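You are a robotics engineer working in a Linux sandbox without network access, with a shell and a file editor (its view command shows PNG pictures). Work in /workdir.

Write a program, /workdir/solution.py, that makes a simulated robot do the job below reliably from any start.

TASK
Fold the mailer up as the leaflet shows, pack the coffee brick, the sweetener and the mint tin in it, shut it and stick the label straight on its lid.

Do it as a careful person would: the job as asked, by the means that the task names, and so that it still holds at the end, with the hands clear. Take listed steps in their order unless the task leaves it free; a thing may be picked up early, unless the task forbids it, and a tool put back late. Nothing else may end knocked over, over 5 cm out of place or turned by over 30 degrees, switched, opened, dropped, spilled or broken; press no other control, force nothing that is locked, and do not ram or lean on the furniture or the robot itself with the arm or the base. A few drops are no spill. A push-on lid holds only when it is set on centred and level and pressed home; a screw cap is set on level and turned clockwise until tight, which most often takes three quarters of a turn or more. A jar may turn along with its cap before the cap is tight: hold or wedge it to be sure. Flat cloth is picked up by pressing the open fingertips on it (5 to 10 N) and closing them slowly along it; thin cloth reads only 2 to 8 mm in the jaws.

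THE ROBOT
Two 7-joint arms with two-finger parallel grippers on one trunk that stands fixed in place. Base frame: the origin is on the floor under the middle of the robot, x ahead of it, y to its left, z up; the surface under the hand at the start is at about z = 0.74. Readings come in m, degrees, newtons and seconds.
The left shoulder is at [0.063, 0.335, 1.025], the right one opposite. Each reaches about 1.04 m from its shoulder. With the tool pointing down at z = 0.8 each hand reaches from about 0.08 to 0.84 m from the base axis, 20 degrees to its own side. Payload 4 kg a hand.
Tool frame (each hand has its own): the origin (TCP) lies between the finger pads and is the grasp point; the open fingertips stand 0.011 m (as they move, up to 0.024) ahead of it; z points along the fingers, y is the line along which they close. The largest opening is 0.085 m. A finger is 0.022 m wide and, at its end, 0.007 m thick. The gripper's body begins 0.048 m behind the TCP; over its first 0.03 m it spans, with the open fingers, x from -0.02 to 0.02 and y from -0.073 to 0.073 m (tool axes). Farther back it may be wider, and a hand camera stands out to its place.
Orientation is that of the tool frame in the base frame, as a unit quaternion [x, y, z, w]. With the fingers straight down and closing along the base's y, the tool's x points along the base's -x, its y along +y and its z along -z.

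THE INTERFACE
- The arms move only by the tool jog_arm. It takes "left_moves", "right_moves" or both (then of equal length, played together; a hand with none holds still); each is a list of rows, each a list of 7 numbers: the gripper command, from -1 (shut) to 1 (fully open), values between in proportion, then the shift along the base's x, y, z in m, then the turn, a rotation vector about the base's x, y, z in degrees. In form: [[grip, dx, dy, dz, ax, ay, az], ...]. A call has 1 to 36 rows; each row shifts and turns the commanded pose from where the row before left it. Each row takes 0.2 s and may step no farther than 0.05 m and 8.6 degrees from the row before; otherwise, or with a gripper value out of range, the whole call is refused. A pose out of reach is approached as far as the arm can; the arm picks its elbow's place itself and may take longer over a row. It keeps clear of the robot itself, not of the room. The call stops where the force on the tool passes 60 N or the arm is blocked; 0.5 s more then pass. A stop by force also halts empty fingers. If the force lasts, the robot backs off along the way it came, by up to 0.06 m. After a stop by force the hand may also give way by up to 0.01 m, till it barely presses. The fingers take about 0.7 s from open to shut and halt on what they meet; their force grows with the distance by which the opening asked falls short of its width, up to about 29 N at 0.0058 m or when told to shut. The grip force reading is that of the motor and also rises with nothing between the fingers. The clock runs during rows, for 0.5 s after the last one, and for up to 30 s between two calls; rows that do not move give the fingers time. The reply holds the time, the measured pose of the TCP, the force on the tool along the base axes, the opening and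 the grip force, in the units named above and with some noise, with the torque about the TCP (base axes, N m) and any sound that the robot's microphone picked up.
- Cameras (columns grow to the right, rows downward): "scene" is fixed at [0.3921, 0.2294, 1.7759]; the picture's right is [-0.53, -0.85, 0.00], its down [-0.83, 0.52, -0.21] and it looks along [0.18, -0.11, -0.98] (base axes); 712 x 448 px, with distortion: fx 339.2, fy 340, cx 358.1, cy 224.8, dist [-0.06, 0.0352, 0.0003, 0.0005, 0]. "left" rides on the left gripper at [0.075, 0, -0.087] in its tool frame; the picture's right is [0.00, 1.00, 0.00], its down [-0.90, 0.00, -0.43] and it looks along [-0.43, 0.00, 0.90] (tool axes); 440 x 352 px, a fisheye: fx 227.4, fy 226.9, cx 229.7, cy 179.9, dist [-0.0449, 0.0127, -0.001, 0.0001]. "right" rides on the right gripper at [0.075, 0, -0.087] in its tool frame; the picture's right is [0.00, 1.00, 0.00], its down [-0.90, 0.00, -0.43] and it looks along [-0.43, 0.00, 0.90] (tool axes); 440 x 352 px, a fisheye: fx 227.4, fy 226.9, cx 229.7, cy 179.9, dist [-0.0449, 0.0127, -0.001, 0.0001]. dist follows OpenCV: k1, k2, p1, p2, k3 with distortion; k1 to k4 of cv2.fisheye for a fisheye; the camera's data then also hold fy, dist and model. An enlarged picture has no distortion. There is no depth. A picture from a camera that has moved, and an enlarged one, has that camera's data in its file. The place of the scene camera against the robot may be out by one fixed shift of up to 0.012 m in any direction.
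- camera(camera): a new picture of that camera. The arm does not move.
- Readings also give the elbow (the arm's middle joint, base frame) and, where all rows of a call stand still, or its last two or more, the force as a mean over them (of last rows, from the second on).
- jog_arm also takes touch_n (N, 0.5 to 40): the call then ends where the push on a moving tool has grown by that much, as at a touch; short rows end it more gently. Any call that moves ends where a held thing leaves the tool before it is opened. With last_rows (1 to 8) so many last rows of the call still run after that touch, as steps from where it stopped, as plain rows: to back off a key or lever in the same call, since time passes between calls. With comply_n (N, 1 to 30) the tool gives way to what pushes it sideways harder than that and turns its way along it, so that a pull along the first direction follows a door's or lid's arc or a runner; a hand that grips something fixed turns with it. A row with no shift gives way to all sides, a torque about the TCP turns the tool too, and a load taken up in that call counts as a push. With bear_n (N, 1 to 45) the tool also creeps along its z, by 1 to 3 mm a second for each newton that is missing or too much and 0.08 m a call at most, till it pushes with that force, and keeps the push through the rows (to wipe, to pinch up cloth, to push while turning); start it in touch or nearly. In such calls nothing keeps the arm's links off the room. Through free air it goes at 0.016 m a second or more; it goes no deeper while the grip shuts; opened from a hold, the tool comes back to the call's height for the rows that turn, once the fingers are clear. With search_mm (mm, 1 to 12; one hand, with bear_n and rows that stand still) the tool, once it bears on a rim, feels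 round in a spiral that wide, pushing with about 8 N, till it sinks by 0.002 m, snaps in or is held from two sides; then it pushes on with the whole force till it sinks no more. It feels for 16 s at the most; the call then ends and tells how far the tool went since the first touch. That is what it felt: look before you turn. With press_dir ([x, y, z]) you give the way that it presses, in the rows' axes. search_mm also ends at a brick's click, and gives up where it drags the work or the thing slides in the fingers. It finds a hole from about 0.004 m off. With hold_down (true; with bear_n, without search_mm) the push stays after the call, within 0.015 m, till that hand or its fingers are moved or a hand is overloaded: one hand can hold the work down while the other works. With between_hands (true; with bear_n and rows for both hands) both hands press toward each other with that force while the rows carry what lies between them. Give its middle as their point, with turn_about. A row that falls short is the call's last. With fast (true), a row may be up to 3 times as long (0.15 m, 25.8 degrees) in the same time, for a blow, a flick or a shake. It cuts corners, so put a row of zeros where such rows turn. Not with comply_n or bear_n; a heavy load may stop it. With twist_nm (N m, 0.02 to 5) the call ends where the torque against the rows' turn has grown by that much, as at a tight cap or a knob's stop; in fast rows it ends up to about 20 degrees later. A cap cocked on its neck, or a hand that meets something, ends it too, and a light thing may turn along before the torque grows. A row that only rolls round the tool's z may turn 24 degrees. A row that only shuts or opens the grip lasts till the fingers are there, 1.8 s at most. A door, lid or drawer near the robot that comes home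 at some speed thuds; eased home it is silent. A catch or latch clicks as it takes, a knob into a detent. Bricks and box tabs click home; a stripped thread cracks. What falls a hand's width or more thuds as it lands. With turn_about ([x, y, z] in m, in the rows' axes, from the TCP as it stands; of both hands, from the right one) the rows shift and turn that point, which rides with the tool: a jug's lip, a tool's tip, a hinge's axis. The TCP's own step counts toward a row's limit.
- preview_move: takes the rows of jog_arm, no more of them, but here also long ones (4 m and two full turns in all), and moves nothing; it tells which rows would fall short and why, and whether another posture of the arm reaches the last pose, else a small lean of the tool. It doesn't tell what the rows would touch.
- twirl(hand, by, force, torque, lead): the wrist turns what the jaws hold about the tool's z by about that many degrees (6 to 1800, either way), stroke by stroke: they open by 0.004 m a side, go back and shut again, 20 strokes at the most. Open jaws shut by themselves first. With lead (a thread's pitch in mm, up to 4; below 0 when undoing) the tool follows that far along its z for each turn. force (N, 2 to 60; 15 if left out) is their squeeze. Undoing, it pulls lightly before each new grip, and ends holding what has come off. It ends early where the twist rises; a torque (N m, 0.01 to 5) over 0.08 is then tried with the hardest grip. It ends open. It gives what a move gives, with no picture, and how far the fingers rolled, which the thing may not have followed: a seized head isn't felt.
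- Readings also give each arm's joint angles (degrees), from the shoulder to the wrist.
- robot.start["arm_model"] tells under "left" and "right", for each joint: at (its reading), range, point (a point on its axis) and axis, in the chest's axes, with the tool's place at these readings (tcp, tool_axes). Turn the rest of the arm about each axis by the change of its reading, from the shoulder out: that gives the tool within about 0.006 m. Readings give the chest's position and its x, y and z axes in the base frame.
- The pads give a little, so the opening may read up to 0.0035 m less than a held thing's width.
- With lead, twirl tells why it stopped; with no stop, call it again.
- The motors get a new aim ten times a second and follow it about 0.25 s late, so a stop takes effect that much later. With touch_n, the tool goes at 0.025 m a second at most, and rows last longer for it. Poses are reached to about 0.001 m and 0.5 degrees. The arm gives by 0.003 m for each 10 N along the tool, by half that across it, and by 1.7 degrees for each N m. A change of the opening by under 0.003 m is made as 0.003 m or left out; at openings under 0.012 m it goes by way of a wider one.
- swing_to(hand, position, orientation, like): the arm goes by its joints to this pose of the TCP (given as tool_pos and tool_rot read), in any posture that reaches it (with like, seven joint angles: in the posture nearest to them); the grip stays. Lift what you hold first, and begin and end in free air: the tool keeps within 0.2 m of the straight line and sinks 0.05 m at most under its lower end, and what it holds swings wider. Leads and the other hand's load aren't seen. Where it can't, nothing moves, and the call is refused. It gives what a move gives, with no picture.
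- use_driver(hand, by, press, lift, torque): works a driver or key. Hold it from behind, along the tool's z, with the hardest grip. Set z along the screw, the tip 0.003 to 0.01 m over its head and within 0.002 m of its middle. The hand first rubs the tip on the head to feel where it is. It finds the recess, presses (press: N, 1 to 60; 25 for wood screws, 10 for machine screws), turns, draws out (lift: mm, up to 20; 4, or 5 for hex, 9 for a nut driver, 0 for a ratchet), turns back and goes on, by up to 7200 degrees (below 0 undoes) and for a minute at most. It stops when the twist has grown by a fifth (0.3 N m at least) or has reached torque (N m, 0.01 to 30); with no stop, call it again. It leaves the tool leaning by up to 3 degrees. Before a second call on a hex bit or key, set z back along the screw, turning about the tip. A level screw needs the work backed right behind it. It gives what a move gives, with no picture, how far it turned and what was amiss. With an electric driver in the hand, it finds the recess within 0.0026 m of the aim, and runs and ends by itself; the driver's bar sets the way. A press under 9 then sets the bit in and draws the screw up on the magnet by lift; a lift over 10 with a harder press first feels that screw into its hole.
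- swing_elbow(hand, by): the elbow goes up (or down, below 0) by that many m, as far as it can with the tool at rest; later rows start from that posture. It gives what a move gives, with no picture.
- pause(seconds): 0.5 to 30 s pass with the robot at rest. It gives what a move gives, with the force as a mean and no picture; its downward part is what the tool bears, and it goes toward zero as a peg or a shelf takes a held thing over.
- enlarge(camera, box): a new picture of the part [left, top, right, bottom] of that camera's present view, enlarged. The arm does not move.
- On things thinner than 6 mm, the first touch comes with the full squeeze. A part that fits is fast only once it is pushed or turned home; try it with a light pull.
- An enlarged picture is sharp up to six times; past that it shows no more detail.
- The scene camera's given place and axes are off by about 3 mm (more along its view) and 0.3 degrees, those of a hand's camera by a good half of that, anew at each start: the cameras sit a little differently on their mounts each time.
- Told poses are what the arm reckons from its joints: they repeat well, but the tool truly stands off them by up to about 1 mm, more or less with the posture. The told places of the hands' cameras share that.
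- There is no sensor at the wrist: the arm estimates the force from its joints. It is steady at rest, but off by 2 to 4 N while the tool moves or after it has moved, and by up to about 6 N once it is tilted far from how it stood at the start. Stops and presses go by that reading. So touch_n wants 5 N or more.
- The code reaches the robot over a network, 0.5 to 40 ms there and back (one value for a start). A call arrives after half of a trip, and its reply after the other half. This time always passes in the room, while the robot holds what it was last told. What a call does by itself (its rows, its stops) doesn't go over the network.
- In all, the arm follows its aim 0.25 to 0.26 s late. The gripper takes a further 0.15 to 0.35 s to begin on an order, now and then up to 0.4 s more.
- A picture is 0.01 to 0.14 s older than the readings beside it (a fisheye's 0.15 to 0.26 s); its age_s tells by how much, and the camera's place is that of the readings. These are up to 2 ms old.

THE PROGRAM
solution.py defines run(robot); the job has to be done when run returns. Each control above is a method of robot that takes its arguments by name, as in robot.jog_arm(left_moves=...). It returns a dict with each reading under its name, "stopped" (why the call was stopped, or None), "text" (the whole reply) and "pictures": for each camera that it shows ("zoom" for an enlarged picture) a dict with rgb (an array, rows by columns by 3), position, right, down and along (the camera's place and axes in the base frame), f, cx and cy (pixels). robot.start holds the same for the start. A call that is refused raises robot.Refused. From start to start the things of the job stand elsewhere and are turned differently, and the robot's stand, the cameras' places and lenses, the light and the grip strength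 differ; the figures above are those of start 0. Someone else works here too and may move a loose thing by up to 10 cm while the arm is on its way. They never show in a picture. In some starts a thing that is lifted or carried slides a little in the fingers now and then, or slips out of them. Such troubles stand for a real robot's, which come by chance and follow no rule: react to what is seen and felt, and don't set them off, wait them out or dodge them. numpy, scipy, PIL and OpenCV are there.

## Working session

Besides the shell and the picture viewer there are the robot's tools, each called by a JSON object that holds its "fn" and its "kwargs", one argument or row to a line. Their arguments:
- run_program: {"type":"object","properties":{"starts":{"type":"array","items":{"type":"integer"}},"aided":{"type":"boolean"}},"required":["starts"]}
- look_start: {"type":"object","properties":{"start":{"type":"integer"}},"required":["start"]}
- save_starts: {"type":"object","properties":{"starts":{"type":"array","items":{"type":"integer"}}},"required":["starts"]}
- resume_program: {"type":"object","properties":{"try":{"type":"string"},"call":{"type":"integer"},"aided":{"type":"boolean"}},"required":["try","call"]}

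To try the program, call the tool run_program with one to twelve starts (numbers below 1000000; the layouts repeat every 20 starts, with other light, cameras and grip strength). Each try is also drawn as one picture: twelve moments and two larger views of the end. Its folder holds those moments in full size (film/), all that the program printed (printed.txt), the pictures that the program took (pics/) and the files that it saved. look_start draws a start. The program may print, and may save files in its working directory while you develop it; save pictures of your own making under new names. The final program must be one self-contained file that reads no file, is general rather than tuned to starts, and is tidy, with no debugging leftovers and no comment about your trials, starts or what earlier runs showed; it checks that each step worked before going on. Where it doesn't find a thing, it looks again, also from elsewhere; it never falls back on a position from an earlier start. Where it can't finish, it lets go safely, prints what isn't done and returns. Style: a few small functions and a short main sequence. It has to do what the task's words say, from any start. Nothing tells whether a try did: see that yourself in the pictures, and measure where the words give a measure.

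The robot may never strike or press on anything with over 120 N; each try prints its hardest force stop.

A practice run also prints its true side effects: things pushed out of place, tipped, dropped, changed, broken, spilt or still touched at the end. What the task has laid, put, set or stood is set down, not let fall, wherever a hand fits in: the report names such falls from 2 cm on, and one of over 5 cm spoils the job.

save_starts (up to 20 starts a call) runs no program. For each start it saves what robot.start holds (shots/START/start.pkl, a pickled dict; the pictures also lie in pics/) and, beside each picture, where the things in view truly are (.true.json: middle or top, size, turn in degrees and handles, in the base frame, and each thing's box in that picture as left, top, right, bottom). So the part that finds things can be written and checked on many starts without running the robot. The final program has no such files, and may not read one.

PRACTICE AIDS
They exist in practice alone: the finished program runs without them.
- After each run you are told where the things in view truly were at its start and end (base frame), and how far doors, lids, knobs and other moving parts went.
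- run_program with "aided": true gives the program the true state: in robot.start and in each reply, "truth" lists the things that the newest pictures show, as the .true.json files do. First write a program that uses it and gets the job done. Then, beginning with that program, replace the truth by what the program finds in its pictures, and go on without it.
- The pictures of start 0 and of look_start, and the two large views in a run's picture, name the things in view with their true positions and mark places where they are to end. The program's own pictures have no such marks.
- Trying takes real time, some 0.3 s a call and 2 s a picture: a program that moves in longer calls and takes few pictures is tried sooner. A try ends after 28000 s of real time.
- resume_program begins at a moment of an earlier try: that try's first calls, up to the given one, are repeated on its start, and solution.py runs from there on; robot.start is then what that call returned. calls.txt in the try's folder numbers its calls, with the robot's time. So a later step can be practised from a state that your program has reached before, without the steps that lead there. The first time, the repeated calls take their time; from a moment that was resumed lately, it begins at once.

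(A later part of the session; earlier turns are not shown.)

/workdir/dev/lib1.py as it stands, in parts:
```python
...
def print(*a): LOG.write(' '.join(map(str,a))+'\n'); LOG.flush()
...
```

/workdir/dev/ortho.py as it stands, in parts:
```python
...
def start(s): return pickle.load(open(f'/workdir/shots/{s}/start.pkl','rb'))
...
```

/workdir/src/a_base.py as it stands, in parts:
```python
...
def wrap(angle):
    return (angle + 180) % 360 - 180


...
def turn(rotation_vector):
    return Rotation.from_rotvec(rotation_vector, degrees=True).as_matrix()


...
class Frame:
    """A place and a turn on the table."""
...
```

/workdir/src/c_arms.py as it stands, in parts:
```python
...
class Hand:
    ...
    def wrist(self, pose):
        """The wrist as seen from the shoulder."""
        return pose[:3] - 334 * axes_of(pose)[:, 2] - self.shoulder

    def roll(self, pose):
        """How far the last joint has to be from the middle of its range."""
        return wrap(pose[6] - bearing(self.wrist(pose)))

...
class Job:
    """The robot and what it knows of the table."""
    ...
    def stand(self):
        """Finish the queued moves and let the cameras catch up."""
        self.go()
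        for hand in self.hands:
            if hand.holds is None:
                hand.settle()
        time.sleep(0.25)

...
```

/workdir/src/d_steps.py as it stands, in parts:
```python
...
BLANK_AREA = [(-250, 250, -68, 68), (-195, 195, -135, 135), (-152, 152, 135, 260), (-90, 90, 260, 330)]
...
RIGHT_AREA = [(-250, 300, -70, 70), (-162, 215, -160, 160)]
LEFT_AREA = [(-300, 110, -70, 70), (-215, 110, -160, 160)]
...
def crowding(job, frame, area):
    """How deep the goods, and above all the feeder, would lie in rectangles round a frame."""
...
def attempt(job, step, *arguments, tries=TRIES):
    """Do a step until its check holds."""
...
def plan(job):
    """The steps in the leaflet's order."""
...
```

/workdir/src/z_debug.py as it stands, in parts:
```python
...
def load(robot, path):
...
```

```bash
cd /workdir && cat > dev/dry.py <<'E'
import sys,pickle,json,glob
for f in ('a_base','b_vision','c_arms','d_steps'): exec(open(f'/workdir/src/{f}.py').read())
time.sleep=lambda t:None
def truth(s):
    T={}
    for f in glob.glob(f'/workdir/shots/{s}/pics/*.true.json'):
        j=json.load(open(f))
        for t in (j if isinstance(j,list) else j['things']): T[t['name']]=t
    return T
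TF=lambda t:Frame(t['centre'][0]*1000,t['centre'][1]*1000,t['yaw'])
class Fake:
    class Refused(Exception): pass
    def __init__(s,st): s.start=st; s.r={k:v for k,v in st.items() if k not in('pictures',)}; s.r['text']=''; s.stat={}; s.step=''; s.t={}
    def upd(s,h,p,R):
        s.r[h+'_tool_pos']=p.tolist(); s.r[h+'_tool_rot']=Rotation.from_matrix(R).as_quat().tolist()
        hand=s.job.left if h=='left' else s.job.right; pose=hand.pose
        j=list(s.r[h+'_joint angles']); new=hand.side*hand.roll(pose); j[6]+=wrap(new-j[6]); s.r[h+'_joint angles']=j
        d=np.linalg.norm(hand.wrist(pose)); a=s.stat.setdefault((s.step,h[0]),[1e9,0,0]); a[0]=min(a[0],d); a[1]=max(a[1],d); a[2]=max(a[2],abs(j[6]))
    def jog_arm(s,**k):
        for h in ('left','right'):
            rows=k.get(h+'_moves')
            if not rows: continue
            n=len(rows); assert n<=36
            for r in rows:
                assert np.linalg.norm(r[1:4])<=0.05 and np.linalg.norm(r[4:])<=8.6,(s.step,r)
                s.upd(h,np.array(s.r[h+'_tool_pos'])+r[1:4],turn(r[4:])@Rotation.from_quat(s.r[h+'_tool_rot']).as_matrix())
            o=(r[0]+1)*42.5; s.r[h+'_opening']=max(o,48 if 'pack' in s.step else 2.8)/1000
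        s.t[s.step]=s.t.get(s.step,0)+0.5+0.2*n
        return dict(s.r,stopped=None,text='heard: click' if k.get('bear_n')==44 else '')
    def swing_to(s,hand,position,orientation,like):
        s.upd(hand,np.array(position),Rotation.from_quat(orientation).as_matrix()); s.t[s.step]=s.t.get(s.step,0)+10; return dict(s.r,stopped=None)
def look(job): job.stand(); return True
Job.look=look; Job.sees_past=lambda *a:True; Job.picture=lambda *a:None; Job.close_up=lambda *a:None
calibrate=lambda j:None; fit_edges=lambda p,l,e,f:(f,99)
for s in map(int,sys.argv[1:]) if sys.argv[1:] else range(20):
    st=pickle.load(open(f'/workdir/shots/{s}/start.pkl','rb')); T=truth(s); rb=Fake(st); job=rb.job=Job(rb); job.pictures=[None]*3
    near,far=table_depth(job.scene); table_depth_=table_depth
    G=dict(globals()); table_depth=lambda p:(near,far); search_label=lambda *a:TF(T['label']); search_card=lambda *a:TF(T['mailer']); find_good=lambda p,n,a:TF(T[n])
    o='%2d'%s
    for step,*a in plan(job):
        rb.step=step.__name__+''.join('.'+getattr(x,'name',x)[0] for x in a); b=job.box
        attempt(job,step,*a,tries=5)
        if step.__name__.startswith(('slide','place')):
            area=RIGHT_AREA if rb.step.endswith('.r') else LEFT_AREA if rb.step.endswith('.l') else BLANK_AREA if 'lid' not in rb.step else [(-105,105,-70,70)]
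            o+=' %.0f,%.0f(c%.0f)'%(job.box.x,job.box.y,crowding(job,job.box,area))
    print(o,'t=%.0f'%sum(rb.t.values()),*['%s/%s:%.0f-%.0f,%.0f'%(*k,*v) for k,v in rb.stat.items() if (v[0]<262 or v[1]>715 or v[2]>160) and k[0]!='survey'])
    table_depth=table_depth_
print({k:round(v) for k,v in rb.t.items()})
E
time python3 dev/dry.py
```

```text
 0 497,10(c0) 400,10(c0) 492,10(c0) 492,-40(c0) 520,20(c0) t=518 slide_blank/r:466-537,278 crease_front_wall/r:527-565,254 place_for_flap/r:526-526,251 crease_flap/r:466-715,344 raise_lid/r:409-682,412 crease_back_wall/r:452-723,336 place_for_side.r/r:568-568,351 fold_ears.r/r:358-474,278 square_walls.r/r:487-649,252 crease_inner_wall.r/r:434-489,269 raise_outer_wall.r/r:443-457,255 roll_inner_wall.r/r:318-459,387 place_for_side.l/r:394-506,590 fold_ears.l/r:433-475,621 pack.c/r:434-434,617 pack.s/r:466-466,638 pack.m/r:466-466,638 place_for_lid/r:448-478,638 fold_flap/r:448-530,624 fold_wing.l/l:406-564,269 fold_wing.r/l:411-464,262 fold_wing.r/r:366-532,620 shut_lid/r:397-670,595 take_label/r:364-518,614 lay_label/r:298-407,471 press_label/r:268-457,675
 1 461,30(c0) 400,30(c0) 470,30(c0) 470,30(c0) 520,20(c0) t=534 slide_blank/l:356-466,282 slide_blank/r:466-563,278 crease_front_wall/l:373-435,319 crease_front_wall/r:500-539,251 place_for_flap/l:415-461,388 place_for_flap/r:499-499,248 crease_flap/l:416-531,263 crease_flap/r:466-721,343 raise_lid/l:361-526,285 raise_lid/r:425-687,410 crease_back_wall/r:463-730,335 place_for_side.r/l:362-419,281 place_for_side.r/r:571-571,349 fold_ears.r/l:414-464,259 fold_ears.r/r:342-466,278 square_walls.r/r:474-636,250 crease_inner_wall.r/r:417-471,266 raise_outer_wall.r/r:430-445,251 roll_inner_wall.r/r:294-445,383 fold_ears.l/l:330-441,268 fold_ears.l/r:391-441,611 square_walls.l/l:457-619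,256 crease_inner_wall.l/l:405-471,274 raise_outer_wall.l/l:409-424,260 roll_inner_wall.l/l:306-431,395 pack.c/l:276-406,425 pack.c/r:434-434,607 pack.s/l:276-569,354 pack.s/r:466-466,638 pack.m/l:301-671,462 pack.m/r:466-466,638 place_for_lid/l:464-464,421 place_for_lid/r:466-503,638 fold_flap/l:466-577,278 fold_flap/r:448-530,624 fold_wing.l/l:406-564,259 fold_wing.r/l:411-464,269 fold_wing.r/r:366-532,620 shut_lid/r:397-670,595 shut_lid/l:443-443,265 take_label/r:518-595,614 lay_label/l:510-518,270 lay_label/r:298-599,521 press_label/l:509-588,255 press_label/r:268-457,675
 2 453,-45(c0) 400,-80(c0) 470,-15(c55) 470,-130(c5) 520,20(c0) t=541 slide_blank/l:466-509,278 slide_blank/r:343-466,278 crease_front_wall/l:436-537,311 crease_front_wall/r:362-478,260 place_for_flap/l:461-502,380 place_for_flap/r:470-470,256 crease_flap/l:492-556,251 crease_flap/r:466-697,352 raise_lid/l:358-556,268 raise_lid/r:345-666,420 crease_back_wall/r:407-696,344 place_for_side.r/l:358-495,263 place_for_side.r/r:562-562,361 fold_ears.r/l:428-491,253 fold_ears.r/r:332-466,278 square_walls.r/r:461-623,254 crease_inner_wall.r/r:407-470,272 raise_outer_wall.r/r:414-428,258 roll_inner_wall.r/r:302-434,392 place_for_side.l/l:429-429,249 place_for_side.l/r:362-476,591 fold_ears.l/l:382-506,278 fold_ears.l/r:400-419,633 square_walls.l/l:518-674,241 crease_inner_wall.l/l:454-487,252 raise_outer_wall.l/l:477-497,239 roll_inner_wall.l/l:301-485,364 pack.c/l:338-526,683 pack.c/r:401-401,629 pack.s/l:328-582,683 pack.s/r:466-466,638 pack.m/l:352-677,683 pack.m/r:466-466,638 place_for_lid/l:654-654,578 place_for_lid/r:385-466,638 fold_flap/l:466-577,638 fold_flap/r:448-530,624 fold_wing.l/l:406-564,619 fold_wing.r/l:411-464,629 fold_wing.r/r:366-532,620 shut_lid/r:397-670,595 shut_lid/l:443-443,625 take_label/r:377-518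,614 lay_label/l:510-518,630 lay_label/r:298-415,505 press_label/l:509-588,615 press_label/r:268-457,675
 3 403,45(c0) 379,45(c0) 470,140(c59) 500,-30(c0) 520,20(c0) t=534 slide_blank/r:366-466,423 crease_front_wall/r:452-494,425 place_for_flap/r:451-451,243 crease_flap/r:466-706,341 raise_lid/r:430-672,408 crease_back_wall/r:456-719,333 place_for_side.r/r:555-555,347 fold_ears.r/r:388-512,278 square_walls.r/r:523-679,240 crease_inner_wall.r/r:459-490,251 raise_outer_wall.r/r:482-503,238 roll_inner_wall.r/r:304-490,362 place_for_side.l/r:472-579,578 fold_ears.l/r:443-487,620 pack.c/r:444-444,616 pack.s/r:466-466,638 pack.m/r:466-466,638 place_for_lid/r:460-489,638 fold_flap/r:448-530,624 fold_wing.l/l:406-564,269 fold_wing.r/l:411-464,262 fold_wing.r/r:366-532,620 shut_lid/r:397-670,595 take_label/r:407-518,614 lay_label/r:298-431,532 press_label/r:268-457,675
 4 449,30(c0) 400,-45(c11) 470,105(c126) 500,-130(c0) 520,20(c0) t=526 slide_blank/l:373-716,110 slide_blank/r:366-774,278 fold_wing.l/l:406-564,269 fold_wing.r/l:411-464,262 fold_wing.r/r:366-532,299 shut_lid/r:397-670,267 take_label/r:335-518,202 lay_label/r:298-369,253 press_label/r:268-268,254
 5 399,15(c0) 379,15(c0) 470,110(c34) 470,-85(c0) 520,20(c0) t=524 slide_blank/r:448-481,278 crease_front_wall/r:436-479,251 place_for_flap/r:436-436,247 crease_flap/r:466-697,344 raise_lid/r:406-664,411 crease_back_wall/r:438-708,335 place_for_side.r/r:550-550,350 fold_ears.r/r:372-496,278 square_walls.r/r:508-666,243 crease_inner_wall.r/r:445-482,255 raise_outer_wall.r/r:468-486,242 roll_inner_wall.r/r:297-476,368 place_for_side.l/r:449-557,580 fold_ears.l/r:403-436,627 pack.c/r:404-404,623 pack.s/r:466-466,638 pack.m/r:466-466,638 place_for_lid/r:406-466,638 fold_flap/r:448-530,624 fold_wing.l/l:406-564,269 fold_wing.r/l:411-464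,262 fold_wing.r/r:366-532,620 shut_lid/r:397-670,595 take_label/r:468-518,614 lay_label/r:298-488,538 press_label/r:268-457,675
 6 505,30(c0) 400,30(c0) 500,30(c0) 500,10(c0) 520,20(c0) t=540 slide_blank/l:397-476,278 slide_blank/r:466-644,278 crease_front_wall/l:411-468,322 crease_front_wall/r:541-578,253 place_for_flap/l:445-493,392 place_for_flap/r:540-540,249 crease_flap/l:416-531,263 crease_flap/r:466-721,343 raise_lid/l:361-526,285 raise_lid/r:425-687,410 crease_back_wall/r:463-730,335 place_for_side.r/l:362-419,281 place_for_side.r/r:571-571,349 fold_ears.r/l:443-487,260 fold_ears.r/r:371-488,278 square_walls.r/r:500-662,251 crease_inner_wall.r/r:446-497,266 raise_outer_wall.r/r:458-472,253 roll_inner_wall.r/r:324-472,383 place_for_side.l/l:444-444,256 place_for_side.l/r:413-524,589 fold_ears.l/l:363-475,278 fold_ears.l/r:455-509,615 square_walls.l/l:488-651,254 crease_inner_wall.l/l:438-496,271 raise_outer_wall.l/l:444-457,258 roll_inner_wall.l/l:330-462,390 pack.c/l:327-501,531 pack.c/r:455-455,611 pack.s/l:308-593,708 pack.s/r:466-466,638 pack.m/l:327-678,819 pack.m/r:466-466,638 place_for_lid/l:500-500,780 place_for_lid/r:466-512,638 fold_flap/l:466-577,638 fold_flap/r:448-530,624 fold_wing.l/l:406-564,619 fold_wing.r/l:411-464,629 fold_wing.r/r:366-532,620 shut_lid/r:397-670,595 shut_lid/l:443-443,625 take_label/r:263-518,614 lay_label/l:510-518,630 lay_label/r:298-314,467 press_label/l:509-588,615 press_label/r:268-457,675
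 7 397,-5(c0) 397,-5(c0) 470,-5(c0) 470,-5(c5) 520,20(c0) t=518 slide_blank/r:409-466,429 crease_front_wall/r:428-470,431 crease_flap/r:427-709,346 raise_lid/r:397-676,413 crease_back_wall/r:441-715,337 place_for_side.r/r:563-563,353 fold_ears.r/r:334-466,278 square_walls.r/r:463-625,253 crease_inner_wall.r/r:409-470,271 raise_outer_wall.r/r:417-431,256 roll_inner_wall.r/r:299-436,390 fold_ears.l/r:368-431,616 pack.c/l:305-487,167 pack.c/r:422-422,612 pack.s/l:283-551,169 pack.s/r:466-466,638 pack.m/r:466-466,638 place_for_lid/r:452-482,638 fold_flap/r:448-530,624 fold_wing.l/l:406-564,269 fold_wing.r/l:411-464,262 fold_wing.r/r:366-532,620 shut_lid/r:397-670,595 take_label/r:518-634,614 lay_label/r:298-635,538 press_label/r:268-457,675
 8 403,-25(c0) 350,-25(c0) 470,20(c35) 470,-125(c0) 520,20(c0) t=536 slide_blank/l:391-466,278 slide_blank/r:306-466,278 crease_front_wall/l:392-486,308 crease_front_wall/r:328-434,256 place_for_flap/l:419-457,377 place_for_flap/r:427-427,252 crease_flap/l:424-493,256 crease_flap/r:466-660,346 raise_lid/l:305-491,278 raise_lid/r:367-627,413 crease_back_wall/r:391-670,337 place_for_side.r/l:306-428,272 place_for_side.r/r:519-519,354 fold_ears.r/l:417-470,258 fold_ears.r/r:339-466,278 square_walls.r/r:471-632,251 crease_inner_wall.r/r:415-470,267 raise_outer_wall.r/r:426-441,253 roll_inner_wall.r/r:295-442,385 place_for_side.l/l:417-417,254 place_for_side.l/r:384-497,588 fold_ears.l/l:380-504,278 fold_ears.l/r:400-419,632 square_walls.l/l:515-672,242 crease_inner_wall.l/l:452-486,253 raise_outer_wall.l/l:475-494,240 roll_inner_wall.l/l:300-482,365 pack.c/l:288-570,510 pack.c/r:401-401,628 pack.s/l:335-577,510 pack.s/r:466-466,638 pack.m/l:349-673,323 pack.m/r:466-466,638 place_for_lid/l:650-650,218 place_for_lid/r:387-466,638 fold_flap/l:466-577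,278 fold_flap/r:448-530,624 fold_wing.l/l:406-564,259 fold_wing.r/l:411-464,269 fold_wing.r/r:366-532,620 shut_lid/r:397-670,595 shut_lid/l:443-443,265 take_label/r:518-555,614 lay_label/l:510-518,270 lay_label/r:298-553,548 press_label/l:509-588,255 press_label/r:268-457,675
 9 401,-65(c0) 350,-65(c0) 470,-65(c0) 500,-130(c0) 520,20(c0) t=612 slide_blank/l:427-733,601 slide_blank/r:272-593,360 crease_front_wall/l:426-500,665 crease_front_wall/r:313-426,261 place_for_flap/l:449-484,937 place_for_flap/r:415-415,257 crease_flap/l:455-504,971 crease_flap/r:466-652,350 raise_lid/l:306-505,990 raise_lid/r:338-620,417 crease_back_wall/r:370-658,341 place_for_side.r/l:307-458,985 place_for_side.r/r:517-517,359 fold_ears.r/l:448-523,967 fold_ears.r/r:328-466,278 square_walls.r/r:450-612,260 crease_inner_wall.r/r:402-475,279 raise_outer_wall.r/r:401-420,265 roll_inner_wall.r/r:318-426,401 place_for_side.l/l:449-449,963 place_for_side.l/r:334-449,597 fold_ears.l/l:408-532,998 fold_ears.l/r:430-448,633 square_walls.l/l:542-699,962 crease_inner_wall.l/l:481-513,974 raise_outer_wall.l/l:502-521,961 roll_inner_wall.l/l:336-509,1199 pack.c/l:362-593,1231 pack.c/r:431-431,629 pack.s/l:362-597,1232 pack.s/r:466-466,638 pack.m/l:373-696,1046 pack.m/r:466-466,638 place_for_lid/l:673-673,940 place_for_lid/r:412-466,638 fold_flap/l:466-577,998 fold_flap/r:448-530,624 fold_wing.l/l:406-564,979 fold_wing.r/l:411-464,989 fold_wing.r/r:366-532,620 shut_lid/r:397-670,595 shut_lid/l:443-443,985 take_label/r:255-518,614 lay_label/l:510-518,990 lay_label/r:297-314,467 press_label/l:509-588,975 press_label/r:268-457,675
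10 403,-75(c0) 379,-75(c0) 470,20(c105) 470,-130(c0) 520,20(c0) t=543 slide_blank/l:362-466,278 slide_blank/r:360-466,278 crease_front_wall/l:378-475,304 crease_front_wall/r:416-459,263 place_for_flap/l:458-493,373 place_for_flap/r:416-416,259 crease_flap/l:477-534,251 crease_flap/r:466-678,351 raise_lid/l:336-535,269 raise_lid/r:340-646,419 crease_back_wall/r:390-679,343 place_for_side.r/l:337-480,264 place_for_side.r/r:543-543,361 fold_ears.r/l:417-470,258 fold_ears.r/r:339-466,278 square_walls.r/r:471-632,251 crease_inner_wall.r/r:415-470,267 raise_outer_wall.r/r:426-441,253 roll_inner_wall.r/r:295-442,385 place_for_side.l/l:417-417,254 place_for_side.l/r:384-497,588 fold_ears.l/l:382-506,278 fold_ears.l/r:400-419,633 square_walls.l/l:518-674,241 crease_inner_wall.l/l:454-487,252 raise_outer_wall.l/l:477-497,239 roll_inner_wall.l/l:301-485,364 pack.c/l:308-526,403 pack.c/r:401-401,629 pack.s/l:288-582,323 pack.s/r:466-466,638 pack.m/l:352-677,323 pack.m/r:466-466,638 place_for_lid/l:654-654,218 place_for_lid/r:385-466,638 fold_flap/l:466-577,278 fold_flap/r:448-530,624 fold_wing.l/l:406-564,259 fold_wing.r/l:411-464,269 fold_wing.r/r:366-532,620 shut_lid/r:397-670,595 shut_lid/l:443-443,265 take_label/r:518-544,614 lay_label/l:510-518,270 lay_label/r:298-545,531 press_label/l:509-588,255 press_label/r:268-457,675
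11 397,-45(c0) 397,-45(c0) 470,-55(c0) 470,-130(c0) 520,20(c0) t=530 slide_blank/l:339-466,278 slide_blank/r:423-466,278 crease_front_wall/l:357-448,306 crease_front_wall/r:416-459,259 crease_flap/l:432-542,413 crease_flap/r:416-700,349 raise_lid/l:352-542,274 raise_lid/r:367-668,416 crease_back_wall/r:420-702,341 place_for_side.r/l:353-468,269 place_for_side.r/r:560-560,357 fold_ears.r/l:444-517,248 fold_ears.r/r:328-466,278 square_walls.r/r:452-614,259 crease_inner_wall.r/r:403-473,278 raise_outer_wall.r/r:403-421,263 roll_inner_wall.r/r:314-427,399 place_for_side.l/l:444-444,244 place_for_side.l/r:339-454,595 fold_ears.l/l:382-506,278 fold_ears.l/r:400-419,633 square_walls.l/l:518-674,241 crease_inner_wall.l/l:454-487,252 raise_outer_wall.l/l:477-497,239 roll_inner_wall.l/l:301-485,364 pack.c/l:338-668,430 pack.c/r:401-401,629 pack.s/l:338-582,396 pack.s/r:466-466,638 pack.m/l:352-677,323 pack.m/r:466-466,638 place_for_lid/l:654-654,218 place_for_lid/r:385-466,638 fold_flap/l:466-577,278 fold_flap/r:448-530,624 fold_wing.l/l:406-564,259 fold_wing.r/l:411-464,269 fold_wing.r/r:366-532,620 shut_lid/r:397-670,595 shut_lid/l:443-443,265 take_label/r:383-518,614 lay_label/l:510-518,270 lay_label/r:298-398,544 press_label/l:509-588,255 press_label/r:268-457,675
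12 489,30(c0) 400,30(c0) 484,30(c0) 484,30(c0) 520,20(c0) t=514 slide_blank/r:407-508,278 crease_front_wall/r:420-529,252 place_for_flap/r:525-525,249 crease_flap/r:466-721,343 raise_lid/r:425-687,410 crease_back_wall/r:463-730,335 place_for_side.r/r:571-571,349 fold_ears.r/r:355-473,278 square_walls.r/r:486-648,250 crease_inner_wall.r/r:431-483,266 raise_outer_wall.r/r:443-458,252 roll_inner_wall.r/r:308-457,383 fold_ears.l/r:401-453,612 pack.c/r:447-447,608 pack.s/r:466-466,638 pack.m/r:466-466,638 place_for_lid/r:466-513,638 fold_flap/r:448-530,624 fold_wing.l/l:406-564,269 fold_wing.r/l:411-464,262 fold_wing.r/r:366-532,620 shut_lid/r:397-670,595 take_label/r:457-518,614 lay_label/r:298-498,496 press_label/r:268-457,675
13 403,35(c0) 350,35(c0) 470,90(c42) 470,-55(c0) 520,20(c0) t=531 slide_blank/r:403-466,424 crease_front_wall/r:448-490,426 place_for_flap/r:447-447,245 crease_flap/r:466-676,341 raise_lid/r:415-642,408 crease_back_wall/r:428-693,332 place_for_side.r/r:528-528,347 fold_ears.r/r:363-486,278 square_walls.r/r:498-657,244 crease_inner_wall.r/r:437-478,258 raise_outer_wall.r/r:458-475,244 roll_inner_wall.r/r:294-467,372 place_for_side.l/r:434-543,582 fold_ears.l/r:408-451,622 pack.c/r:409-409,618 pack.s/r:466-466,638 pack.m/r:466-466,638 place_for_lid/r:422-466,638 fold_flap/r:448-530,624 fold_wing.l/l:406-564,269 fold_wing.r/l:411-464,262 fold_wing.r/r:366-532,620 shut_lid/r:397-670,595 take_label/r:511-531,614 lay_label/r:298-531,538 press_label/r:268-457,675
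14 501,-35(c0) 400,-35(c0) 496,-35(c0) 496,-55(c0) 520,20(c0) t=538 slide_blank/l:420-471,278 slide_blank/r:466-568,278 crease_front_wall/l:432-507,316 crease_front_wall/r:520-558,259 place_for_flap/l:483-527,385 place_for_flap/r:519-519,256 crease_flap/l:459-543,256 crease_flap/r:466-705,348 raise_lid/l:355-542,275 raise_lid/r:376-673,416 crease_back_wall/r:427-708,340 place_for_side.r/l:356-462,270 place_for_side.r/r:563-563,356 fold_ears.r/l:460-522,252 fold_ears.r/r:356-466,278 square_walls.r/r:479-641,257 crease_inner_wall.r/r:430-494,275 raise_outer_wall.r/r:433-447,261 roll_inner_wall.r/r:332-454,394 place_for_side.l/l:460-460,248 place_for_side.l/r:371-484,595 fold_ears.l/l:374-494,278 fold_ears.l/r:434-471,623 square_walls.l/l:506-666,248 crease_inner_wall.l/l:449-496,263 raise_outer_wall.l/l:464-479,249 roll_inner_wall.l/l:319-476,378 pack.c/l:323-540,357 pack.c/r:434-434,619 pack.s/l:323-534,456 pack.s/r:466-466,638 pack.m/l:339-664,450 pack.m/r:466-466,638 place_for_lid/l:532-532,414 place_for_lid/r:443-473,638 fold_flap/l:466-577,278 fold_flap/r:448-530,624 fold_wing.l/l:406-564,259 fold_wing.r/l:411-464,269 fold_wing.r/r:366-532,620 shut_lid/r:397-670,595 shut_lid/l:443-443,265 take_label/r:518-666,614 lay_label/l:510-518,270 lay_label/r:298-669,534 press_label/l:509-588,255 press_label/r:268-457,675
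15 397,-30(c0) 397,-30(c0) 470,-25(c0) 470,-25(c0) 520,20(c0) t=532 slide_blank/l:401-466,424 slide_blank/r:298-466,284 crease_front_wall/l:393-482,426 crease_front_wall/r:321-427,257 crease_flap/l:420-539,415 crease_flap/r:420-703,348 raise_lid/l:352-537,276 raise_lid/r:378-671,415 crease_back_wall/r:427-707,339 place_for_side.r/l:353-457,271 place_for_side.r/r:561-561,356 fold_ears.r/l:432-497,252 fold_ears.r/r:331-466,278 square_walls.r/r:458-620,255 crease_inner_wall.r/r:406-471,274 raise_outer_wall.r/r:411-425,259 roll_inner_wall.r/r:304-432,394 fold_ears.l/l:341-458,259 fold_ears.l/r:356-427,618 square_walls.l/l:473-634,250 crease_inner_wall.l/l:416-471,267 raise_outer_wall.l/l:428-443,252 roll_inner_wall.l/l:295-444,384 pack.c/l:289-593,442 pack.c/r:416-416,614 pack.s/l:289-495,500 pack.s/r:466-466,638 pack.m/l:310-599,342 pack.m/r:466-466,638 place_for_lid/l:576-576,225 place_for_lid/r:439-470,638 fold_flap/l:466-577,278 fold_flap/r:448-530,624 fold_wing.l/l:406-564,259 fold_wing.r/l:411-464,269 fold_wing.r/r:366-532,620 shut_lid/r:397-670,595 shut_lid/l:443-443,265 take_label/r:518-549,614 lay_label/l:510-518,270 lay_label/r:298-552,527 press_label/l:509-588,255 press_label/r:268-457,675
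16 457,15(c0) 400,15(c0) 470,15(c0) 470,-65(c0) 520,20(c0) t=544 slide_blank/l:407-491,432 slide_blank/r:372-471,281 crease_front_wall/l:391-522,434 crease_front_wall/r:387-494,253 place_for_flap/l:422-466,386 place_for_flap/r:490-490,249 crease_flap/l:425-533,261 crease_flap/r:466-717,344 raise_lid/l:359-529,283 raise_lid/r:413-683,411 crease_back_wall/r:454-725,336 place_for_side.r/l:360-429,278 place_for_side.r/r:568-568,351 fold_ears.r/l:418-473,257 fold_ears.r/r:338-466,278 square_walls.r/r:469-631,251 crease_inner_wall.r/r:413-470,268 raise_outer_wall.r/r:424-439,253 roll_inner_wall.r/r:296-441,386 place_for_side.l/l:419-419,253 place_for_side.l/r:381-494,588 fold_ears.l/l:353-474,278 fold_ears.l/r:406-446,624 square_walls.l/l:488-648,247 crease_inner_wall.l/l:428-474,261 raise_outer_wall.l/l:446-462,247 roll_inner_wall.l/l:293-457,376 pack.c/l:304-475,420 pack.c/r:407-407,620 pack.s/l:304-601,388 pack.s/r:466-466,638 pack.m/l:323-628,334 pack.m/r:466-466,638 place_for_lid/l:605-605,222 place_for_lid/r:416-466,638 fold_flap/l:466-577,278 fold_flap/r:448-530,624 fold_wing.l/l:406-564,259 fold_wing.r/l:411-464,269 fold_wing.r/r:366-532,620 shut_lid/r:397-670,595 shut_lid/l:443-443,265 take_label/r:410-518,614 lay_label/l:510-518,270 lay_label/r:298-446,511 press_label/l:509-588,255 press_label/r:268-457,675
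17 497,30(c0) 400,30(c0) 522,135(c24) 522,-40(c0) 520,20(c0) t=523 slide_blank/r:466-662,278 crease_front_wall/r:534-571,252 place_for_flap/r:533-533,249 crease_flap/r:466-721,343 raise_lid/r:425-687,410 crease_back_wall/r:463-730,335 place_for_side.r/r:571-571,349 fold_ears.r/r:430-553,278 square_walls.r/r:562-720,243 crease_inner_wall.r/r:503-533,254 raise_outer_wall.r/r:523-542,242 roll_inner_wall.r/r:353-530,365 place_for_side.l/r:502-608,583 fold_ears.l/r:462-499,621 pack.c/r:463-463,618 pack.s/r:466-466,638 pack.m/r:466-466,638 place_for_lid/r:466-501,638 fold_flap/r:448-530,624 fold_wing.l/l:406-564,269 fold_wing.r/l:411-464,262 fold_wing.r/r:366-532,620 shut_lid/r:397-670,595 take_label/r:364-518,614 lay_label/r:298-392,526 press_label/r:268-457,675
18 453,-100(c0) 400,-100(c0) 470,20(c85) 500,-130(c30) 520,20(c0) t=547 slide_blank/l:466-534,420 slide_blank/r:328-466,280 crease_front_wall/l:481-560,422 crease_front_wall/r:349-474,266 place_for_flap/l:502-540,376 place_for_flap/r:462-462,263 crease_flap/l:507-563,249 crease_flap/r:466-695,353 raise_lid/l:360-564,265 raise_lid/r:332-664,421 crease_back_wall/r:399-691,346 place_for_side.r/l:361-510,260 place_for_side.r/r:563-563,363 fold_ears.r/l:417-470,258 fold_ears.r/r:339-466,278 square_walls.r/r:471-632,251 crease_inner_wall.r/r:415-470,267 raise_outer_wall.r/r:426-441,253 roll_inner_wall.r/r:295-442,385 place_for_side.l/l:417-417,254 place_for_side.l/r:384-497,588 fold_ears.l/l:408-532,278 fold_ears.l/r:430-448,633 square_walls.l/l:542-699,242 crease_inner_wall.l/l:481-513,254 raise_outer_wall.l/l:502-521,241 roll_inner_wall.l/l:330-509,365 pack.c/l:327-543,326 pack.c/r:431-431,629 pack.s/l:362-597,406 pack.s/r:466-466,638 pack.m/l:373-670,440 pack.m/r:466-466,638 place_for_lid/l:582-582,408 place_for_lid/r:412-466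,638 fold_flap/l:466-577,278 fold_flap/r:448-530,624 fold_wing.l/l:406-564,259 fold_wing.r/l:411-464,269 fold_wing.r/r:366-532,620 shut_lid/r:397-670,595 shut_lid/l:443-443,265 take_label/r:458-518,614 lay_label/l:510-518,270 lay_label/r:298-481,532 press_label/l:509-588,255 press_label/r:268-457,675
19 395,-120(c0) 375,-120(c1) 470,-15(c85) 470,-130(c75) 520,20(c0) t=507 slide_blank/l:349-466,403 crease_front_wall/l:402-508,402 place_for_flap/l:490-523,369 crease_flap/l:510-549,247 raise_lid/l:340-550,261 place_for_side.r/l:341-513,256 fold_ears.r/l:428-491,253 place_for_side.l/l:429-429,249 fold_ears.l/l:382-506,278 square_walls.l/l:518-674,241 crease_inner_wall.l/l:454-487,252 raise_outer_wall.l/l:477-497,239 roll_inner_wall.l/l:301-485,364 pack.c/l:338-526,427 pack.s/l:338-582,373 pack.m/l:352-677,323 place_for_lid/l:654-654,218 fold_flap/l:466-577,278 fold_wing.l/l:406-564,259 fold_wing.r/l:411-464,269 fold_wing.r/r:366-532,299 shut_lid/r:397-670,267 shut_lid/l:443-443,265 take_label/r:518-535,168 lay_label/l:510-518,270 lay_label/r:298-533,253 press_label/l:509-588,255 press_label/r:268-268,254
{'survey': 8, 'slide_blank': 12, 'crease_front_wall': 22, 'place_for_flap': 16, 'crease_flap': 19, 'raise_lid': 23, 'crease_back_wall': 15, 'place_for_side.r': 9, 'fold_ears.r': 28, 'square_walls.r': 13, 'crease_inner_wall.r': 14, 'raise_outer_wall.r': 12, 'roll_inner_wall.r': 21, 'place_for_side.l': 10, 'fold_ears.l': 28, 'square_walls.l': 13, 'crease_inner_wall.l': 14, 'raise_outer_wall.l': 12, 'roll_inner_wall.l': 26, 'pack.c': 22, 'pack.s': 16, 'pack.m': 18, 'place_for_lid': 10, 'fold_flap': 14, 'fold_wing.l': 16, 'fold_wing.r': 20, 'shut_lid': 22, 'take_label': 15, 'lay_label': 19, 'press_label': 22}
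real	2m34.122s
user	2m32.570s
sys	0m0.601s
```

```bash
cd /workdir && wc -l src/*.py && cat src/a_base.py && cat src/c_arms.py
```

```text
   81 src/a_base.py
  202 src/b_vision.py
  269 src/c_arms.py
  671 src/d_steps.py
  104 src/z_debug.py
 1327 total
"""Fold a mailer, pack three goods in it, shut it and stick a label on its lid.

Lengths are in mm and heights are over the table. The mailer's frame has its origin in the middle
of the floor, x to the right and y toward the lid. A hand's moves are written for the right hand
and mirrored for the left one, so a positive x is always that hand's own side.
"""
import itertools
import re
import time

import cv2
import numpy as np
from scipy import ndimage
from scipy.spatial.transform import Rotation

TABLE = np.array([0.0, 0.0, 740.0])
X, Y, Z = np.eye(3)
SQUARE = -90.0  # yaw of a mailer whose front wall faces the robot
TRIES = 3


class Unfinished(Exception):
    """The job cannot go on."""


class Blocked(Exception):
    """A move was stopped by something in its way."""


# ---------------------------------------------------------------- geometry

def sin(angle):
    return np.sin(np.radians(angle))


def cos(angle):
    return np.cos(np.radians(angle))


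def wrap(angle):
    return (angle + 180) % 360 - 180


def bearing(vector):
    return np.degrees(np.arctan2(vector[1], vector[0]))


def unit(vector):
    return np.asarray(vector, float) / np.linalg.norm(vector)


def turn(rotation_vector):
    return Rotation.from_rotvec(rotation_vector, degrees=True).as_matrix()


def tool(along, camera):
    """Tool axes with the fingers pointing along one way and the camera on the given side."""
    z = unit(along)
    x = unit(camera - z * np.dot(camera, z))
    return np.column_stack([x, np.cross(z, x), z])


def grid(xs, ys, z=0.0):
    return np.stack(np.meshgrid(xs, ys, [z], indexing="ij"), -1)[:, :, 0].astype(float)


class Frame:
    """A place and a turn on the table."""

    def __init__(self, x, y, yaw, scale=1.0):
        self.x, self.y, self.yaw, self.scale = x, y, yaw, scale
        self.origin = np.array([x, y, 0.0])
        self.axes = turn(Z * yaw)

    def to_base(self, points):
        return self.origin + self.scale * np.asarray(points, float) @ self.axes.T

    def from_base(self, points):
        return (np.asarray(points, float) - self.origin) @ self.axes / self.scale


# ---------------------------------------------------------------- arms

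TIP = 23.5  # from the TCP to the shut fingertips
ROW_TIME, MAX_ROWS, ROW_TURN = 0.2, 36, 8.4
FAST = 225  # mm a second
DOWN, OUT, AHEAD = -Z, X, Y
UPRIGHT = (DOWN, OUT)  # a tool's way along the fingers, and its camera's side
PARK = np.array([400.0, -380.0, 270.0])


def pose_of(tip, axes):
    """A pose as tip, tilt from straight down and the camera's bearing: fit to interpolate."""
    axis = np.cross(DOWN, axes[:, 2]) + 1e-12
    tilt = unit(axis) * np.degrees(np.arctan2(np.linalg.norm(axis), -axes[2, 2]))
    return np.array([*tip, *tilt, bearing(turn(-tilt) @ axes[:, 0])])


def axes_of(pose):
    return turn(pose[3:6]) @ tool(DOWN, np.array([cos(pose[6]), sin(pose[6]), 0]))


def tcp_of(pose):
    """The TCP in the base frame, in metres."""
    return (pose[:3] + TABLE - TIP * axes_of(pose)[:, 2]) / 1000


class Hand:
    """One hand: what it reads, where it is told to be, and the poses that it has yet to pass."""

    def __init__(self, job, name, side):
        self.job, self.name, self.side = job, name, side
        self.mirror = np.array([side, 1.0, 1.0])
        self.shoulder = np.array([63.0, -335.0 * side, 285.0])
        self.gap, self.holds, self.queue, self.aim = self.opening, None, [], None
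        self.sync()

    def reading(self, key):
        return np.array(self.job.readings[f"{self.name}_{key}"], float)

    @property
    def opening(self):
        return 1000 * float(self.reading("opening"))

    @property
    def force(self):
        """The force on the tool along the hand's own axes of the mailer."""
        return self.reading("contact_force") @ self.job.box.axes * self.mirror

    @property
    def pose(self):
        axes = Rotation.from_quat(self.reading("tool_rot")).as_matrix()
        return pose_of(1000 * self.reading("tool_pos") - TABLE + TIP * axes[:, 2], axes)

    @property
    def where(self):
        return self.job.box.from_base(self.pose[:3]) * self.mirror

    @property
    def goal(self):
        return self.queue[-1][0] if self.queue else self.aim

    def wrist(self, pose):
        """The wrist as seen from the shoulder."""
        return pose[:3] - 334 * axes_of(pose)[:, 2] - self.shoulder

    def roll(self, pose):
        """How far the last joint has to be from the middle of its range."""
        return wrap(pose[6] - bearing(self.wrist(pose)))

    def sync(self):
        """Take the measured pose as the one that the next rows start from."""
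        pose = self.pose
        wound = bearing(self.wrist(pose)) + self.side * self.reading("joint angles")[6]
        pose[6] = wound + wrap(pose[6] - wound)
        self.aim = pose

    def steps(self, start, end, speed):
        turning = np.linalg.norm(end[3:6] - start[3:6]) + abs(end[6] - start[6])
        count = max(1, np.linalg.norm(end[:3] - start[:3]) / (speed * ROW_TIME), turning / ROW_TURN)
        return list(np.linspace(start, end, int(np.ceil(count - 1e-6)) + 1)[1:])

    def reach(self, tip, axes, gap=None, speed=150, wait=0):
        """Queue a move to a pose in the base frame, rolling the way that the last joint allows."""
        start, end = self.goal, pose_of(tip, axes)
        if abs(wrap(end[6] - start[6])) < 45:
            end[6] = start[6] + wrap(end[6] - start[6])
        else:
            end[6] = bearing(self.wrist(end)) + self.roll(end)
        self.gap = self.gap if gap is None else gap
        self.queue += [(pose, self.gap) for pose in self.steps(start, end, speed) + [end] * wait]
        return self

    def to(self, point, facing=None, gap=None, speed=150, wait=0):
        """Queue a move to a point in the hand's own axes of the mailer."""
        box, axes = self.job.box, axes_of(self.goal)
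        if facing is not None:
            axes = box.axes @ tool(*(self.mirror * way for way in facing))
        return self.reach(box.to_base(self.mirror * point), axes, gap, speed, wait)

    def path(self, points, speed=150, wait=0):
        for point in points:
            self.to(point, speed=speed)
        return self.wait(wait)

    def wait(self, rows):
        self.queue += [(self.goal, self.gap)] * rows
        return self

    def grip(self, gap, wait=2):
        self.gap = gap
        return self.wait(1 + wait)

    def rise(self, height, speed=150):
        """Queue a move straight up to at least this height."""
        x, y, z = self.goal[:3]
        return self.reach((x, y, max(z, height)), axes_of(self.goal), speed=speed)

    def release(self):
        """Queue taking the hand off what it holds down."""
        if self.holds is not None:
            self.holds = None
            self.reach(self.pose[:3] + 2 * Z, axes_of(self.aim), speed=80).rise(120)
        return self

    def park(self):
        """Queue going to the side, out of the scene camera's view of the work."""
        self.release().rise(150)
        return self.reach(PARK * (1, self.side, 1), tool(DOWN, -self.side * Y), speed=FAST)

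    def rows(self, count):
        """The next queued poses as rows of jog_arm; a hand that runs out stands still."""
        self.wait(count - len(self.queue))
        poses, rows = [self.aim] + [pose for pose, _ in self.queue], []
        for last, pose, (_, gap) in zip(poses, poses[1:count + 1], self.queue):
            spin = Rotation.from_matrix(axes_of(pose) @ axes_of(last).T).as_rotvec(degrees=True)
            row = [np.clip(gap / 42.5 - 1, -1, 1), *(tcp_of(pose) - tcp_of(last)), *spin]
            rows.append([round(float(value), 7) for value in row])
        return rows

    def resume(self, done):
        """After a stop, queue the rest of the way from where the hand stands."""
        (pose, gap), *rest = self.queue[min(done, len(self.queue) - 1):]
        self.sync()
        self.queue = [(step, gap) for step in self.steps(self.aim, pose, 80)] + rest

    def swing(self, tip, axes, like=None):
        """Go to a pose by the joints, which may change the arm's posture."""
        pose = pose_of(tip, axes)
        if like is None:
            like = [self.side * bearing(self.wrist(pose)), 40, 0, 85, 0, 55, self.side * self.roll(pose)]
        self.job.go()
        try:
            reply = self.job.call("swing_to", hand=self.name, position=tcp_of(pose).tolist(),
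                                  orientation=Rotation.from_matrix(axes).as_quat().tolist(),
                                  like=[float(angle) for angle in like])
        except self.job.robot.Refused as refusal:
            raise Blocked(str(refusal)) from refusal
        self.sync()
        if reply["stopped"]:
            raise Blocked(reply["stopped"])

    def settle(self):
        """Make sure that a free hand stands where it was told to."""
        aim, pose = self.aim, self.pose
        off = np.linalg.norm(pose[:3] - aim[:3])
        askew = np.degrees(Rotation.from_matrix(axes_of(pose) @ axes_of(aim).T).magnitude())
        if off > 30 or askew > 8:
            self.sync()
            self.swing(aim[:3], axes_of(aim))
        elif off > 2 or askew > 1.5:
            self.sync()


class Job:
    """The robot and what it knows of the table."""

    def __init__(self, robot):
        self.robot, self.readings = robot, dict(robot.start)
        self.scene = Picture(robot.start["pictures"]["scene"])
        self.correction = (Frame(0, 0, 0), Frame(0, 0, 0))  # of the scene camera's place
        self.box, self.edges, self.label, self.goods = Frame(0, 0, SQUARE), BLANK, None, {}
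        self.near = self.far = None
        self.pictures, self.clicks, self.calibrated, self.walls = [], 0, False, set()
        self.left, self.right = self.hands = Hand(self, "left", -1), Hand(self, "right", 1)

    def other(self, hand):
        return self.left if hand is self.right else self.right

    def call(self, control, **arguments):
        reply = getattr(self.robot, control)(**arguments)
        self.readings.update(reply)
        self.clicks += sum(line.count("click") for line in re.findall("heard:.*", reply["text"]))
        return reply

    def go(self, **options):
        """Play the queued moves of both hands together."""
        while hands := [hand for hand in self.hands if hand.queue]:
            count = min(MAX_ROWS, max(len(hand.queue) for hand in hands))
            moves = {f"{hand.name}_moves": hand.rows(count) for hand in hands}
            stopped = self.call("jog_arm", **moves, **options)["stopped"]
            for hand in hands:
                if not stopped:
                    hand.aim, hand.queue = hand.queue[count - 1][0], hand.queue[count:]
                elif "left the tool" in stopped:
                    hand.resume(int(re.search(r"row (\d+)", stopped).group(1)))
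                else:
                    hand.queue = []
                    hand.sync()
            if stopped and "left the tool" not in stopped:
                raise Blocked(stopped)

    def bear(self, hand, newtons, way):
        """Play a hand's queued moves while it pushes along a way of its own axes."""
        self.go(bear_n=newtons, press_dir=(self.box.axes @ (hand.mirror * way)).tolist())
        hand.sync()

    def stand(self):
        """Finish the queued moves and let the cameras catch up."""
        self.go()
        for hand in self.hands:
            if hand.holds is None:
                hand.settle()
        time.sleep(0.25)

    def picture(self, camera):
        picture = Picture(self.call("camera", camera=camera)["pictures"][camera])
        return picture.correct(*self.correction) if camera == "scene" else picture

    def close_up(self, centre, radius):
        """An enlarged scene picture of the table round a point."""
        u, v = self.scene.pixels(np.asarray(centre) + grid((-radius, radius), (-radius, radius)))
        height, width = self.scene.layers["light"].shape
        box = np.clip([u.min(), v.min(), u.max(), v.max()], 0, [width, height, width, height])
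        reply = self.call("enlarge", camera="scene", box=[int(edge) for edge in box])
        return Picture(reply["pictures"]["zoom"]).correct(*self.correction)

    def look(self):
        """Find the mailer again with all three cameras."""
        self.stand()
        self.pictures = [self.close_up(self.box.to_base((0, 60, 0)), 260),
                         self.picture("left"), self.picture("right")]
        box, support = fit_edges(self.pictures, "card", self.edges, self.box)
        if support < 8 and all(hand.holds is None for hand in self.hands):
            rough = search_card(self.picture("scene"), self.edges, self.box, 120, 24)
            box, support = fit_edges(self.pictures, "card", self.edges, rough)
            if support < 8:
                raise Blocked("the mailer does not show")
        moved = np.linalg.norm(box.origin - self.box.origin) > 25
        self.box = box if support >= 8 else self.box
        return not moved

    def sees_past(self, *points):
        """Whether the last look showed the table through these points, or at least no card."""
        values = [picture.sample("card", self.box.to_base(points)) for picture in self.pictures]
        return (any(np.mean(seen < BLUE) >= 0.5 for seen in values)
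                or not any(np.mean(seen > BROWN) >= 0.5 for seen in values))

    def withdraw(self):
        """Lift both hands off the work and park them."""
        for hand in self.hands:
            hand.queue = []
            hand.sync()
            hand.release().rise(290, speed=100)
        self.go()
        for hand in self.hands:
            hand.park()
        self.stand()
```

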